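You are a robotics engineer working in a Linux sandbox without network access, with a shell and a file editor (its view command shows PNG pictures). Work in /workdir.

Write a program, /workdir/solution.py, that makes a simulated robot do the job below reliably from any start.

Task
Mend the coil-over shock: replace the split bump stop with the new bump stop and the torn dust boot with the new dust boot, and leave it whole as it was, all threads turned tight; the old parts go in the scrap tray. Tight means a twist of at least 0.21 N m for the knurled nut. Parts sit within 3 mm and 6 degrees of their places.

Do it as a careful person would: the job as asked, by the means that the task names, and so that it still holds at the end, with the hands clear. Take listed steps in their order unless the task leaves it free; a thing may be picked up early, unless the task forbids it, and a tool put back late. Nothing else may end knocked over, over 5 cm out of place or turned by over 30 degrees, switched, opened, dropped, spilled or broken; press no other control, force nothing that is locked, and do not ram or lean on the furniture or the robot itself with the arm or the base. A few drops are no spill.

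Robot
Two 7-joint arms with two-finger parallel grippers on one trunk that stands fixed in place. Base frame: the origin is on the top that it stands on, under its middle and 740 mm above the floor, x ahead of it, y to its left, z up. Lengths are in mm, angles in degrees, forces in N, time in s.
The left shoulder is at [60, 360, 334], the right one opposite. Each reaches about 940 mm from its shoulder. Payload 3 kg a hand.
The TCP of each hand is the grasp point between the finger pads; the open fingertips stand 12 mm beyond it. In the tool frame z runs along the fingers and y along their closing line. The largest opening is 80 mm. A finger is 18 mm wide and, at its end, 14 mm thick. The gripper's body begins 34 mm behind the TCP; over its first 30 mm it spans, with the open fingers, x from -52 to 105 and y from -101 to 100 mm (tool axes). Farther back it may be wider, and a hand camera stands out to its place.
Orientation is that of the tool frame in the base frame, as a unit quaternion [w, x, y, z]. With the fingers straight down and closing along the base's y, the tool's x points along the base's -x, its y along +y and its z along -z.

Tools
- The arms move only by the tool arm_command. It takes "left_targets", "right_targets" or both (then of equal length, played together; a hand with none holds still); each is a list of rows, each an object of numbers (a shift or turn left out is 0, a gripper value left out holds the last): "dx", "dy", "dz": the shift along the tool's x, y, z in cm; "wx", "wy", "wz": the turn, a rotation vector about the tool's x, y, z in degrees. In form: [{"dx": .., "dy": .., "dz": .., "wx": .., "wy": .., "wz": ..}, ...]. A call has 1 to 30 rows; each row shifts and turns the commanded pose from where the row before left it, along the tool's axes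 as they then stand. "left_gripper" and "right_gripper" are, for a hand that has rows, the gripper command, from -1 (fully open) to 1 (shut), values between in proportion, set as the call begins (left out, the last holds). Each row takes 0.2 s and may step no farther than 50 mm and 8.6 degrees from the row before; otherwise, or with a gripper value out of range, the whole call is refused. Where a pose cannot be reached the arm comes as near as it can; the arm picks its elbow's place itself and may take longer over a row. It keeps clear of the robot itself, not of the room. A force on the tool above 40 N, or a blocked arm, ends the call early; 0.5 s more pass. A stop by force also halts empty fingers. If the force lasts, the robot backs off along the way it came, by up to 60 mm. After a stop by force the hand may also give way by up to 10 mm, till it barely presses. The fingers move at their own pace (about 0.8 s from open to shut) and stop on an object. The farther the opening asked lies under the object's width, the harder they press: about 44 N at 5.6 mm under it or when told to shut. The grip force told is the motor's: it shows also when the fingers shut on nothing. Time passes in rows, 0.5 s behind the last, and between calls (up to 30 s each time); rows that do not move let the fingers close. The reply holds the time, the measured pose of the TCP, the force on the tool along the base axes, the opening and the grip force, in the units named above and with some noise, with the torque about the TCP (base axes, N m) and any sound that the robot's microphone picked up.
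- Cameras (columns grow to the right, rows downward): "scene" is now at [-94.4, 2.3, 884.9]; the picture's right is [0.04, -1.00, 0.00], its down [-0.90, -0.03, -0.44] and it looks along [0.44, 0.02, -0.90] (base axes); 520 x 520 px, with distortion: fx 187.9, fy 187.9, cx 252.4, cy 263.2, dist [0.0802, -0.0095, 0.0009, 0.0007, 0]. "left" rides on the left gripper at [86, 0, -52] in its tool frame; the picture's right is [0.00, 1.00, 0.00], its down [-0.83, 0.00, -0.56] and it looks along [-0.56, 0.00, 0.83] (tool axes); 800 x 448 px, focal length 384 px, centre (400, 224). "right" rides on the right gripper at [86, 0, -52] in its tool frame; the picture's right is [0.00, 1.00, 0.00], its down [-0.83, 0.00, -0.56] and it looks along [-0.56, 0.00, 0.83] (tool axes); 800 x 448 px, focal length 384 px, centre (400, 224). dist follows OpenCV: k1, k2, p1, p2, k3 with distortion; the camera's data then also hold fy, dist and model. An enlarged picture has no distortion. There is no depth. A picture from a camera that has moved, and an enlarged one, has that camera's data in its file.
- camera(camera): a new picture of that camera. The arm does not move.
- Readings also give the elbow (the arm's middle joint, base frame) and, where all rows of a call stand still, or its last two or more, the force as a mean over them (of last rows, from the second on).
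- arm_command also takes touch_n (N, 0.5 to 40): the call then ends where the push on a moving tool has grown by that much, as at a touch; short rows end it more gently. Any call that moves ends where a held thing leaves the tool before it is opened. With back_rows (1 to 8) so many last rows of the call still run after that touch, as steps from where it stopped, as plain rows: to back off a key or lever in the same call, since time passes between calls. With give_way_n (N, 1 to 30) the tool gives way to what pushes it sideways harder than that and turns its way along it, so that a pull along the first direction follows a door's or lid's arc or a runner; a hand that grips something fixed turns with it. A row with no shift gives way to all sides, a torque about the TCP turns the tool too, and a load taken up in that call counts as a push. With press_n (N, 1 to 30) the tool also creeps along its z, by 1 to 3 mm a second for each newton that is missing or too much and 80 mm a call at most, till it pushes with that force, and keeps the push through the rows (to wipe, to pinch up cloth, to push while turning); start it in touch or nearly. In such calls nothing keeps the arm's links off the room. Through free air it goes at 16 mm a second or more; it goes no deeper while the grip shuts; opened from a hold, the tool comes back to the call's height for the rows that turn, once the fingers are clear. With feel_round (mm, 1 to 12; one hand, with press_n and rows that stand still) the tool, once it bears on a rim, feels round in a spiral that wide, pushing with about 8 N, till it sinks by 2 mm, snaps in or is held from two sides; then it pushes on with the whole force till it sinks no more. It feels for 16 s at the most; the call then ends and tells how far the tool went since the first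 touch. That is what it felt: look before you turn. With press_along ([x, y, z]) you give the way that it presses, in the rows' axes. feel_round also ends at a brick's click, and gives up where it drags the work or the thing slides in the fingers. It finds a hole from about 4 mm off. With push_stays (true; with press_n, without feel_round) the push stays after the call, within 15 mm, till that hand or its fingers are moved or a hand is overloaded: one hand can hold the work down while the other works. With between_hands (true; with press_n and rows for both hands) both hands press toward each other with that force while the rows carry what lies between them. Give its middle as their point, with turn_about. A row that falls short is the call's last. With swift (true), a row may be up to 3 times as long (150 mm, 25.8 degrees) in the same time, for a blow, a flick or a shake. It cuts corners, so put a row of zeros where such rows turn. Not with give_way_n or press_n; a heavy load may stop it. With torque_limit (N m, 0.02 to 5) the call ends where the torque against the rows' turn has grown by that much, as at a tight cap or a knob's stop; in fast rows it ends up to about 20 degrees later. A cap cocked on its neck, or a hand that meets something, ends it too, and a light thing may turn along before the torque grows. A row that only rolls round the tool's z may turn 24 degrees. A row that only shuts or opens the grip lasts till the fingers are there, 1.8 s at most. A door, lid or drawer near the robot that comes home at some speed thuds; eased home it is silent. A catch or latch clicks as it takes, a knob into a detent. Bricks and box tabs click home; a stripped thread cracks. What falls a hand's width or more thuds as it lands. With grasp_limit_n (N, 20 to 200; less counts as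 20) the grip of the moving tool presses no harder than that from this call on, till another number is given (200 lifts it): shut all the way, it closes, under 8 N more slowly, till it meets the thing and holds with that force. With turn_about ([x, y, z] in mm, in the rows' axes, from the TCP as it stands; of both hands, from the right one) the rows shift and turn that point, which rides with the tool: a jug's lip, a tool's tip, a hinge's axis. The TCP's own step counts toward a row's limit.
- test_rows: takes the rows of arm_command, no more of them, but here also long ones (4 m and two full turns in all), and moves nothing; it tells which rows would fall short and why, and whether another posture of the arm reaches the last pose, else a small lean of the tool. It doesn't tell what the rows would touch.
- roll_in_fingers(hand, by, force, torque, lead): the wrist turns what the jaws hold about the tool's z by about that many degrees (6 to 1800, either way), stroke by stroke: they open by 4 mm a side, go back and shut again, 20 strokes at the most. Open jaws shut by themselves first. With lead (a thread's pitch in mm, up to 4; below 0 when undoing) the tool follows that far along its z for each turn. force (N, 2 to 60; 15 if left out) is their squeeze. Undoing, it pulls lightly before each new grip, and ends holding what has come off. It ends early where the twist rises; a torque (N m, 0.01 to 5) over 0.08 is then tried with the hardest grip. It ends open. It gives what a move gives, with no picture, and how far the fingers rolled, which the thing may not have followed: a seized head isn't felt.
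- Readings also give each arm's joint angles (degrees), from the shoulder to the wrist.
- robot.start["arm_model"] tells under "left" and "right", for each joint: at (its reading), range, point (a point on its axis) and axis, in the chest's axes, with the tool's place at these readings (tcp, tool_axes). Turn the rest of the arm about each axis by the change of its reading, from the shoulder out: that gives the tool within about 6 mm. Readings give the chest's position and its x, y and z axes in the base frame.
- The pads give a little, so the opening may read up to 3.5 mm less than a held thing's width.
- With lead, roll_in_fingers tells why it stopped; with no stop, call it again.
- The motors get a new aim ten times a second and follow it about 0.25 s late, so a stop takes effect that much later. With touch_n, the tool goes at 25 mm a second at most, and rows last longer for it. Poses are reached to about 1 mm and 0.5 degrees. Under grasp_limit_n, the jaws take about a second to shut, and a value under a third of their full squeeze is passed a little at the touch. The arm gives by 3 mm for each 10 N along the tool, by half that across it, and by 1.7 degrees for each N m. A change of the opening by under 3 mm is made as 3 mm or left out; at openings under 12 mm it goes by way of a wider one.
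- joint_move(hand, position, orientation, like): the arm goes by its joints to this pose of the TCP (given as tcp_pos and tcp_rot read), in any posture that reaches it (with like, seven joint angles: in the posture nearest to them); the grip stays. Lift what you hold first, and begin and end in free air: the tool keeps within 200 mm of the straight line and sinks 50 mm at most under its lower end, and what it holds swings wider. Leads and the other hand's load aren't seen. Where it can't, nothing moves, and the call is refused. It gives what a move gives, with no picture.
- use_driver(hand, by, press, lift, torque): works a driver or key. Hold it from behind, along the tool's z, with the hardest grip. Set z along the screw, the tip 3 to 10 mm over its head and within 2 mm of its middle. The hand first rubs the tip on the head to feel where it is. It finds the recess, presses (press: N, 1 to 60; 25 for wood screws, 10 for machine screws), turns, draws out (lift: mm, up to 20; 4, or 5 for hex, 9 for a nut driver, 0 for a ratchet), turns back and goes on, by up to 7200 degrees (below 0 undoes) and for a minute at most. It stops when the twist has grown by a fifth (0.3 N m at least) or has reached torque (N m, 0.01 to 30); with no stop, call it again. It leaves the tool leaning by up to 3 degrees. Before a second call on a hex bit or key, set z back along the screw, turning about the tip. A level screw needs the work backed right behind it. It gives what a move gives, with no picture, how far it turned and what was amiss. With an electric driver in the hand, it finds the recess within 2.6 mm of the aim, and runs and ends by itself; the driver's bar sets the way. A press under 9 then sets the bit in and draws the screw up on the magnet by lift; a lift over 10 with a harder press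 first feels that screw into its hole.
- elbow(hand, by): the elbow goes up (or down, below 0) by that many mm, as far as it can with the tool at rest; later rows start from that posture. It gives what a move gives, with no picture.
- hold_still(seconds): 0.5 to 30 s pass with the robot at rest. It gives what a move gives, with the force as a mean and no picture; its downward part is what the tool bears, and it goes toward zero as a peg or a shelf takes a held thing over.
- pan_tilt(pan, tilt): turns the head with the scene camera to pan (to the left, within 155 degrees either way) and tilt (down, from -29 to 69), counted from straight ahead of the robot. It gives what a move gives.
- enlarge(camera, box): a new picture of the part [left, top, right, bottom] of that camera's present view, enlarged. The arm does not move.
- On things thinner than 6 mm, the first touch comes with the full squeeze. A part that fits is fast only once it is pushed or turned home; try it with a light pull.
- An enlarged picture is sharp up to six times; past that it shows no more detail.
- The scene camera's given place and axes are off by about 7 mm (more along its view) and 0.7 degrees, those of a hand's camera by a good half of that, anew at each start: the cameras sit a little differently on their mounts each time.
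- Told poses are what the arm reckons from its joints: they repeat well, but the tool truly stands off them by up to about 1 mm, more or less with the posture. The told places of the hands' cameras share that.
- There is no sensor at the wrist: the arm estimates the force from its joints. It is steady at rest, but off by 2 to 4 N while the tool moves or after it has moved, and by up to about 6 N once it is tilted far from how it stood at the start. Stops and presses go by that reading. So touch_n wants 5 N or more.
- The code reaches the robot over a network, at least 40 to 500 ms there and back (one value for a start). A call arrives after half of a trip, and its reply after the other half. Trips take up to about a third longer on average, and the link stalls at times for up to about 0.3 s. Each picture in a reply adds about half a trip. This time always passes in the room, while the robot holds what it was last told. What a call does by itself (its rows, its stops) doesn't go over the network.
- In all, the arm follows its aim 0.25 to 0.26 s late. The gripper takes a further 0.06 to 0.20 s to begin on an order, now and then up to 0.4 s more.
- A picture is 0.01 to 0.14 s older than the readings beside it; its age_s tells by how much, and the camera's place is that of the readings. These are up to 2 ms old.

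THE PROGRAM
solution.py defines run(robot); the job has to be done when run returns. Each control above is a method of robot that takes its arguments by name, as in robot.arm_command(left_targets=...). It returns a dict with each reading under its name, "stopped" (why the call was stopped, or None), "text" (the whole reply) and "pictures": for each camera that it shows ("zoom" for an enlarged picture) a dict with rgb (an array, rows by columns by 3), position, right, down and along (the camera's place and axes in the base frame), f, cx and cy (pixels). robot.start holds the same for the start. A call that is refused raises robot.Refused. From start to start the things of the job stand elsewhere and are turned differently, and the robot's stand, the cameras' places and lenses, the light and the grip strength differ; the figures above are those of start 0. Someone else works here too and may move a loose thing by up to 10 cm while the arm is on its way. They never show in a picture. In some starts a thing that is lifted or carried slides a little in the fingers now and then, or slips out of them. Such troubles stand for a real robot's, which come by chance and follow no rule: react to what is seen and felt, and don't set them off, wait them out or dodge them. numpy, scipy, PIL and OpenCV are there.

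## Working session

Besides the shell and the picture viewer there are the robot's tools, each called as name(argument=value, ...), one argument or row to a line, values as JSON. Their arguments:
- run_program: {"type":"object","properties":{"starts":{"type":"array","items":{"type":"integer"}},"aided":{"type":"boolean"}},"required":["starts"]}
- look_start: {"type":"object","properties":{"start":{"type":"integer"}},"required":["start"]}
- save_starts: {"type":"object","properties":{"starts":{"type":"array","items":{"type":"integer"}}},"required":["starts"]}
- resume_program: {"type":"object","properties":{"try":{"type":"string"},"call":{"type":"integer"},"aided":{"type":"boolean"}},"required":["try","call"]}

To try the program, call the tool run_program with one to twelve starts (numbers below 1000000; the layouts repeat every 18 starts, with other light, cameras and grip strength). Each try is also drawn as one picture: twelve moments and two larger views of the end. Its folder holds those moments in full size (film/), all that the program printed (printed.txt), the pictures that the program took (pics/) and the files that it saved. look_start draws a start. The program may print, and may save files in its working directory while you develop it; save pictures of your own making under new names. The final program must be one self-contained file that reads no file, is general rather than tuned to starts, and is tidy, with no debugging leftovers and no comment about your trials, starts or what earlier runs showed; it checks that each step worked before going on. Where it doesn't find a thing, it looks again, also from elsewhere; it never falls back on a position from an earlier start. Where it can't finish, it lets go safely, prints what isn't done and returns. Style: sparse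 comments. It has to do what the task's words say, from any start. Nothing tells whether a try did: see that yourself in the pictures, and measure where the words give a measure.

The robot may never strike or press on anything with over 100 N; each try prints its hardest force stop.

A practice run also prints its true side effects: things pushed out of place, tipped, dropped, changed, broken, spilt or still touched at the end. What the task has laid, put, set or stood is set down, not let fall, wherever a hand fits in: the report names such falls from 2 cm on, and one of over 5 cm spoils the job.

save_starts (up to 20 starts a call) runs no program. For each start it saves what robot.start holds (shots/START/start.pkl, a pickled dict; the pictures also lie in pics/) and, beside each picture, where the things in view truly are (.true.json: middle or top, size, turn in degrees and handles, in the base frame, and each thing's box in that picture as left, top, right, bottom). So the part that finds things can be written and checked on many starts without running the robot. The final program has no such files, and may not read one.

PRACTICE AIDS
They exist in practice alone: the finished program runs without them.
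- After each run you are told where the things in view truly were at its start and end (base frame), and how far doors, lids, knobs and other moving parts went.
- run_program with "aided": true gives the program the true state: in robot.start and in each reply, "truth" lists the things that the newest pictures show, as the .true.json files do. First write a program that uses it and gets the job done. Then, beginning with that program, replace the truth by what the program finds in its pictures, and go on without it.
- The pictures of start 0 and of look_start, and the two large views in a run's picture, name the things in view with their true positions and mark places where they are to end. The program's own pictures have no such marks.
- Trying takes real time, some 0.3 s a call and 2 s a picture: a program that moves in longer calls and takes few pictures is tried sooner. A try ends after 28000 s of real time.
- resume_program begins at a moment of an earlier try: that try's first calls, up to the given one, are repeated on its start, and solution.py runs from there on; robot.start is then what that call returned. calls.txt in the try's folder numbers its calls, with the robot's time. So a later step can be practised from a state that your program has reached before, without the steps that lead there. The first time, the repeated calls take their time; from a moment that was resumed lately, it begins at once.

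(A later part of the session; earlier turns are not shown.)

```bash
cd /workdir; python3 - <<'P'
import json,numpy as np
for run,n in (('025_start8',62),('025_start10',26)):
    L=[json.loads(l) for l in open(f'/workdir/runs/{run}/log.jsonl')]
    L=[d for d in L if d['kind']=='call' and d['name']=='arm_command']
    print(run)
    for d in L[-n:-3]:
        T={t['name']:t for t in d['truth'] or []}; nut=T.get('knurled nut',{})
        w,x,y,z=d['left_tcp_rot']
        print(d['call'],{k[-9:]:(round(v,2) if isinstance(v,float) else v) for k,v in d['args'].items()},'hd %.0f'%np.degrees(2*np.arctan2(-x,y)),d['left_moment'],d['left_contact_force'],d['left_width'],d['left_gripper_force'],nut.get('yaw'),(d['stopped'] or '')[28:50])
P
grep -l "FELL" runs/025*/printed.txt
```

```text
025_start8
454 {'t_targets': 1} hd 15 [-0.23, 0.09, -0.14] [2.5, -2.1, 1.3] 29.4 40.0 -67.0 
455 {'t_targets': 1} hd 12 [-0.26, 0.04, -0.12] [2.4, -0.8, 2.3] 29.2 40.7 -67.0 
456 {'t_targets': 1} hd 9 [0.17, 0.37, -0.04] [2.6, -0.6, 1.9] 29.0 40.5 -67.0 
457 {'t_targets': 1} hd 7 [0.01, 0.22, 0.18] [3.9, -0.8, 1.9] 29.0 40.0 -67.0 
458 {'t_targets': 1} hd 3 [-0.32, 0.13, 0.34] [2.1, 0.2, 2.0] 29.2 39.1 -68.0 
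459 {'t_targets': 1} hd 0 [-0.42, 0.23, 0.16] [2.8, 0.3, 2.8] 29.4 39.9 -68.0 
460 {'t_targets': 1, 't_gripper': 0.0} hd -0 [-0.1, 0.15, -0.17] [1.7, 0.9, 2.6] 40.5 0.1 -68.0 
461 {'t_targets': 1} hd -0 [-0.11, 0.16, -0.18] [1.8, 0.9, 2.7] 40.5 0.0 -68.0 
462 {'t_targets': 2} hd 47 [-0.07, 0.18, -0.3] [0.3, -0.3, 0.4] 40.5 0.0 -68.0 
464 {'t_targets': 1} hd 47 [-0.09, 0.14, -0.16] [0.2, 0.1, 0.3] 40.5 0.0 -68.0 
465 {'t_targets': 1, 'p_limit_n': 20, 't_gripper': 1.0} hd 47 [0.01, 0.03, -0.26] [-0.6, 0.9, 0.8] 29.9 17.5 -68.0 
466 {'t_targets': 15, 'que_limit': 0.3} hd -31 [0.01, 0.07, -0.1] [0.5, -0.5, 1.8] 29.9 18.7 -68.0 : the torque grew by t
467 {'t_targets': 1, 't_gripper': 0.0} hd -31 [-0.11, 0.18, -0.17] [1.1, -0.6, 1.5] 39.8 0.2 -68.0 
468 {'t_targets': 4} hd 48 [-0.07, 0.12, -0.41] [1.4, -0.3, 2.0] 39.8 0.1 -68.0 
469 {'t_targets': 1} hd 48 [-0.06, 0.1, -0.41] [1.3, -0.4, 1.9] 39.8 0.0 -68.0 
470 {'t_targets': 1, 'p_limit_n': 200, 't_gripper': 1.0} hd 48 [-0.05, 0.1, -0.2] [2.0, -0.8, 1.8] 29.7 40.1 -68.0 
471 {'t_targets': 1} hd 46 [0.01, 0.18, -0.08] [1.2, -0.3, 1.3] 29.4 39.7 -68.0 
472 {'t_targets': 1} hd 42 [0.08, 0.18, -0.19] [1.7, -1.4, 1.4] 29.2 40.2 -68.0 
473 {'t_targets': 1} hd 39 [-0.02, 0.07, -0.24] [1.6, -1.7, 0.6] 29.0 39.4 -68.0 
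474 {'t_targets': 1} hd 37 [-0.09, 0.05, 0.05] [2.1, -1.7, 1.2] 29.0 40.0 -68.0 
475 {'t_targets': 1} hd 34 [-0.42, 0.02, 0.22] [1.3, 0.0, 1.6] 29.2 39.6 -68.0 
476 {'t_targets': 1} hd 31 [0.13, 0.22, 0.11] [2.5, -1.8, 0.7] 29.4 39.5 -68.0 
477 {'t_targets': 1} hd 28 [0.32, 0.47, 0.2] [2.1, 0.1, 2.2] 29.7 40.0 -68.0 
478 {'t_targets': 1} hd 25 [-0.16, 0.29, 0.33] [1.1, 0.0, 1.3] 29.7 40.1 -68.0 
479 {'t_targets': 1} hd 22 [0.38, 0.36, 0.07] [1.4, 0.5, 4.3] 29.7 40.5 -68.0 
480 {'t_targets': 1} hd 18 [0.1, 0.1, -0.09] [-0.4, -0.3, 3.2] 29.7 39.1 -68.0 
481 {'t_targets': 1} hd 15 [-0.33, 0.08, 0.08] [0.7, 0.9, 3.1] 29.4 40.0 -68.0 
482 {'t_targets': 1} hd 12 [-0.23, 0.24, 0.07] [1.1, 0.6, 3.2] 29.2 40.4 -68.0 
483 {'t_targets': 1} hd 9 [-0.29, 0.13, -0.34] [1.2, -0.1, 1.3] 29.0 39.8 -68.0 
484 {'t_targets': 1} hd 7 [0.06, 0.23, 0.06] [1.2, -0.9, 1.6] 29.0 39.8 -68.0 
485 {'t_targets': 1} hd 4 [-0.11, 0.21, 0.38] [0.4, -0.1, 2.5] 29.2 40.7 -68.0 
486 {'t_targets': 1} hd 1 [0.03, 0.03, 0.25] [0.4, -1.3, 0.6] 29.2 39.8 -69.0 
487 {'t_targets': 1, 't_gripper': 0.0} hd 0 [0.09, 0.09, -0.31] [0.8, -1.4, 0.4] 40.2 0.1 -69.0 
488 {'t_targets': 1} hd 0 [0.1, 0.06, -0.31] [0.6, -1.4, 0.3] 40.2 0.1 -69.0 
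489 {'t_targets': 2} hd 47 [-0.09, -0.15, -0.08] [-0.7, 0.2, 1.1] 40.2 0.0 -69.0 
491 {'t_targets': 1} hd 47 [-0.07, -0.12, -0.08] [-0.4, 0.1, 1.0] 40.2 0.1 -69.0 
492 {'t_targets': 1, 'p_limit_n': 20, 't_gripper': 1.0} hd 47 [-0.05, -0.12, -0.07] [-1.3, 4.2, 2.0] 29.9 18.3 -69.0 
493 {'t_targets': 15, 'que_limit': 0.3} hd -243 [-0.31, 0.27, -0.15] [0.7, -1.4, 1.6] 29.9 22.0 -69.0 
494 {'t_targets': 1, 't_gripper': 0.0} hd -243 [-0.19, 0.06, -0.11] [0.7, -0.2, 1.2] 39.8 0.1 -69.0 
495 {'t_targets': 4} hd -152 [-0.25, -0.03, -0.09] [1.0, 1.7, 0.2] 39.8 0.0 -69.0 
496 {'t_targets': 1} hd -152 [-0.35, 0.17, -0.14] [1.0, 1.1, -0.3] 39.8 0.0 -69.0 
497 {'t_targets': 1, 'p_limit_n': 200, 't_gripper': 1.0} hd -152 [-0.53, 0.04, 0.0] [0.3, 1.5, -0.3] 29.4 39.6 -69.0 
498 {'t_targets': 1} hd -154 [-0.49, -0.05, 0.07] [1.6, 0.8, -0.5] 29.7 39.9 -69.0 
499 {'t_targets': 1} hd -158 [0.02, 0.3, 0.05] [1.1, 0.5, 1.2] 29.7 39.6 -69.0 
500 {'t_targets': 1} hd -161 [-0.25, 0.05, 0.1] [0.2, 1.3, 1.1] 29.7 40.2 -69.0 
501 {'t_targets': 1} hd -164 [0.11, 0.16, -0.16] [0.5, 0.8, 1.8] 29.7 40.0 -69.0 
502 {'t_targets': 1} hd -167 [-0.19, 0.07, -0.07] [2.2, -0.9, 0.5] 29.4 40.0 -69.0 
503 {'t_targets': 1} hd -170 [-0.15, 0.12, -0.09] [1.5, 0.8, 0.6] 29.2 39.4 -69.0 
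504 {'t_targets': 1} hd -173 [-0.03, 0.08, 0.03] [1.1, 0.2, 0.8] 29.0 39.7 -69.0 
505 {'t_targets': 1} hd -175 [0.06, 0.36, 0.23] [2.0, -1.3, 0.9] 29.0 40.2 -69.0 
506 {'t_targets': 1} hd -178 [0.23, 0.15, 0.47] [1.1, -0.3, 1.4] 29.2 40.3 -69.0 
507 {'t_targets': 1} hd -181 [0.38, 0.22, 0.05] [1.7, -1.4, 1.3] 29.4 40.0 -69.0 
508 {'t_targets': 1} hd -184 [0.11, 0.23, 0.15] [1.2, -1.1, 0.8] 29.7 39.7 -69.0 
509 {'t_targets': 1} hd -187 [-0.17, -0.04, 0.25] [1.1, -0.8, 0.2] 29.7 39.8 -69.0 
510 {'t_targets': 1} hd -191 [0.02, 0.01, 0.1] [1.1, -0.6, 0.8] 29.7 39.9 -69.0 
511 {'t_targets': 1} hd -194 [0.0, 0.24, 0.03] [0.8, -1.4, 1.3] 29.7 40.1 -69.0 
512 {'t_targets': 1} hd -197 [-0.1, 0.07, -0.15] [0.0, -0.4, 0.5] 29.4 40.2 -69.0 
513 {'t_targets': 1} hd -200 [0.05, 0.12, -0.24] [0.6, -1.2, 0.6] 29.2 39.7 -69.0 
514 {'t_targets': 1, 't_gripper': -0.25} hd -200 [0.01, 0.13, -0.27] [0.5, -1.2, 0.5] 50.1 0.0 -69.0 
025_start10
451 {'t_targets': 1} hd 22 [-0.17, 0.07, 0.14] [2.3, -2.5, 2.0] 29.2 45.3 -18.0 
452 {'t_targets': 1} hd 18 [-0.06, -0.3, 0.16] [-2.6, 1.1, 2.1] 29.6 44.6 -18.0 
453 {'t_targets': 1} hd 16 [0.01, -0.17, -0.01] [-0.9, 1.4, 2.4] 29.6 44.9 -18.0 
454 {'t_targets': 1} hd 12 [0.13, 0.16, 0.08] [-1.8, -0.8, 3.0] 29.6 45.0 -18.0 
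455 {'t_targets': 1} hd 9 [-0.22, -0.13, -0.07] [-0.5, -1.5, 1.2] 29.6 45.0 -18.0 
456 {'t_targets': 1} hd 6 [-0.15, -0.25, -0.21] [-3.1, 2.7, 2.0] 29.6 44.6 -18.0 
457 {'t_targets': 1} hd 3 [0.07, -0.04, -0.13] [-0.6, 3.3, 2.6] 29.2 45.2 -18.0 
458 {'t_targets': 1} hd -0 [0.22, -0.06, -0.17] [-0.8, 2.7, 2.2] 28.9 44.8 -18.0 
459 {'t_targets': 1, 't_gripper': 0.0} hd -0 [0.18, -0.07, -0.14] [-0.2, -2.1, 1.1] 40.1 0.0 -18.0 
460 {'t_targets': 1} hd -0 [0.21, -0.14, -0.12] [-0.9, -2.0, 0.4] 40.1 0.0 -18.0 
461 {'t_targets': 2} hd 47 [0.08, 0.24, -0.13] [1.4, -0.4, 0.6] 40.1 0.0 -18.0 
463 {'t_targets': 1} hd 47 [0.08, 0.24, -0.12] [1.4, -0.5, 0.6] 40.1 0.2 -18.0 
464 {'t_targets': 1, 'p_limit_n': 20, 't_gripper': 1.0} hd 47 [0.08, 0.28, -0.11] [1.1, -0.3, 1.6] 29.9 17.3 -18.0 
465 {'t_targets': 15, 'que_limit': 0.3} hd -243 [0.21, 0.05, -0.09] [3.4, -0.5, 0.7] 29.2 16.3 -18.0 
466 {'t_targets': 1, 't_gripper': 0.0} hd -243 [0.22, 0.1, -0.29] [0.0, -1.5, 0.7] 40.1 0.0 -18.0 
467 {'t_targets': 4} hd -152 [0.2, -0.07, -0.18] [-0.5, -1.7, -0.3] 40.1 0.1 -18.0 
468 {'t_targets': 1} hd -152 [0.05, 0.17, -0.21] [0.8, -1.1, 1.1] 40.1 0.0 -18.0 
469 {'t_targets': 1, 'p_limit_n': 200, 't_gripper': 1.0} hd -152 [0.27, 0.25, -0.19] [0.0, -0.5, 0.2] 28.9 44.6 -18.0 
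470 {'t_targets': 1} hd -154 [0.13, 0.27, 0.43] [1.2, -0.9, 0.9] 28.9 44.6 -18.0 
471 {'t_targets': 1} hd -157 [0.24, 0.12, 0.5] [-0.7, 2.0, 2.1] 29.2 45.4 -18.0 
472 {'t_targets': 1} hd -160 [0.07, 0.03, 0.36] [-1.3, 2.4, 1.7] 29.2 45.3 -18.0 
473 {'t_targets': 1} hd -163 [0.31, -0.04, 0.35] [-3.1, 2.9, 2.3] 29.6 44.6 -18.0 
474 {'t_targets': 1, 't_gripper': -0.25} hd -163 [0.22, -0.02, -0.05] [-0.6, -1.7, 0.3] 49.6 0.1 -18.0 
runs/025_start10/printed.txt
runs/025_start14/printed.txt
runs/025_start17/printed.txt
runs/025_start5/printed.txt
runs/025_start6/printed.txt
runs/025_start8/printed.txt
```

```bash
cd /workdir; python3 - <<'P'
import json,numpy as np,glob
for tgt in ([325.8,-408.1,223.8],[280.1,200.4,309.4],[449.2,-263.1,224.6],[288.7,-44.5,234.],[427.9,-295.5,222.5]):
  for f in glob.glob('/workdir/runs/025*/log.jsonl'):
    L=[json.loads(l) for l in open(f)]; L=[d for d in L if d['kind']=='call' and d['name']=='arm_command']
    for i,d in enumerate(L):
        for h in('left','right'):
            if d[h+'_tcp_pos']==tgt and h+'_targets' in d['args']:
                print(f[-22:])
                for e in L[i-1:i+3]: print('  ',e['call'],e['t'],e['args'],e[h+'_tcp_pos'],e[h+'_joint angles'],(e['stopped'] or '')[:70])
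P
```

```text
/025_start10/log.jsonl
   192 337.7 {'left_targets': 30} [483.6, -243.9, 257.2] [56.9, 29.5, 2.6, 94.6, -45.5, 43.4, -94.9] 
   193 340.0 {'left_targets': 6} [325.8, -408.1, 223.8] [68.4, 42.6, 5.6, 81.3, -56.3, 32.4, -101.9] 
   195 342.6 {'left_targets': 5} [322.8, -407.2, 66.1] [72.3, 59.1, -1.0, 74.2, -65.4, 24.7, -87.9] 
   197 344.5 {'left_targets': 1} [322.8, -408.5, 46.0] [72.6, 61.9, -1.5, 72.1, -65.9, 24.2, -86.9] 
/025_start14/log.jsonl
   192 244.6 {'left_targets': 8} [350.1, -529.8, 439.5] [8.3, -47.6, -27.6, 139.2, -20.0, 85.1, -24.2] 
   194 250.7 {'right_targets': 26} [280.1, 200.4, 309.4] [54.2, 34.7, 9.9, 72.6, 16.0, 106.8, 34.1] 
   196 253.0 {'right_targets': 8} [330.1, 99.4, 234.1] [56.3, 4.5, 3.3, 128.5, -0.1, 46.9, 60.1] 
   198 256.7 {'right_targets': 15} [330.7, 99.9, 234.1] [49.9, 4.8, 9.6, 128.2, -0.6, 47.1, -49.5] 
/025_start17/log.jsonl
   191 268.3 {'left_targets': 1, 'left_gripper': -0.25} [349.8, 529.8, 440.8] [15.6, -50.3, -31.8, 138.4, -24.1, 87.7, -19.7] 
   192 274.9 {'left_targets': 29} [449.2, -263.1, 224.6] [74.6, 40.8, -10.6, 80.3, -39.7, 64.5, -72.0] 
   194 276.9 {'left_targets': 5} [446.3, -263.0, 65.3] [74.8, 55.8, -12.0, 78.1, -41.0, 54.4, -63.6] 
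   196 278.1 {'left_targets': 1} [446.1, -263.6, 46.9] [74.6, 58.1, -11.9, 76.6, -41.1, 53.7, -62.8] 
s/025_start5/log.jsonl
   272 361.1 {'left_targets': 6} [449.0, 105.0, 230.5] [17.7, -5.8, 15.6, 141.5, 2.0, 44.2, 28.5] 
   273 363.1 {'left_targets': 7} [288.7, -44.5, 234.0] [28.9, -7.1, 31.8, 141.5, 4.9, 44.7, 69.8] stopped in row 7 (left hand): the held thing left the tool; the comman
   276 366.6 {'left_targets': 1, 'left_gripper': -1.0} [288.9, -44.5, 233.9] [28.8, -7.1, 31.7, 141.5, 5.0, 44.7, 69.6] 
   277 367.7 {'left_targets': 2} [288.4, -44.6, 300.8] [29.4, -14.0, 30.2, 137.0, 8.3, 55.4, 67.5] 
s/025_start8/log.jsonl
   191 292.0 {'left_targets': 1, 'left_gripper': -0.25} [351.3, 530.0, 440.5] [4.8, -45.8, -25.2, 139.0, -17.8, 84.5, -26.5] 
   192 298.8 {'left_targets': 30} [427.9, -295.5, 222.5] [69.0, 53.9, 3.0, 56.0, -43.0, 85.9, -65.3] 
   194 301.1 {'left_targets': 5} [424.4, -296.8, 65.4] [68.9, 67.3, 2.3, 54.2, -44.3, 76.0, -58.0] 
   196 302.6 {'left_targets': 1} [426.2, -296.3, 46.8] [68.7, 70.1, 2.3, 51.6, -43.8, 75.9, -57.9] 
```

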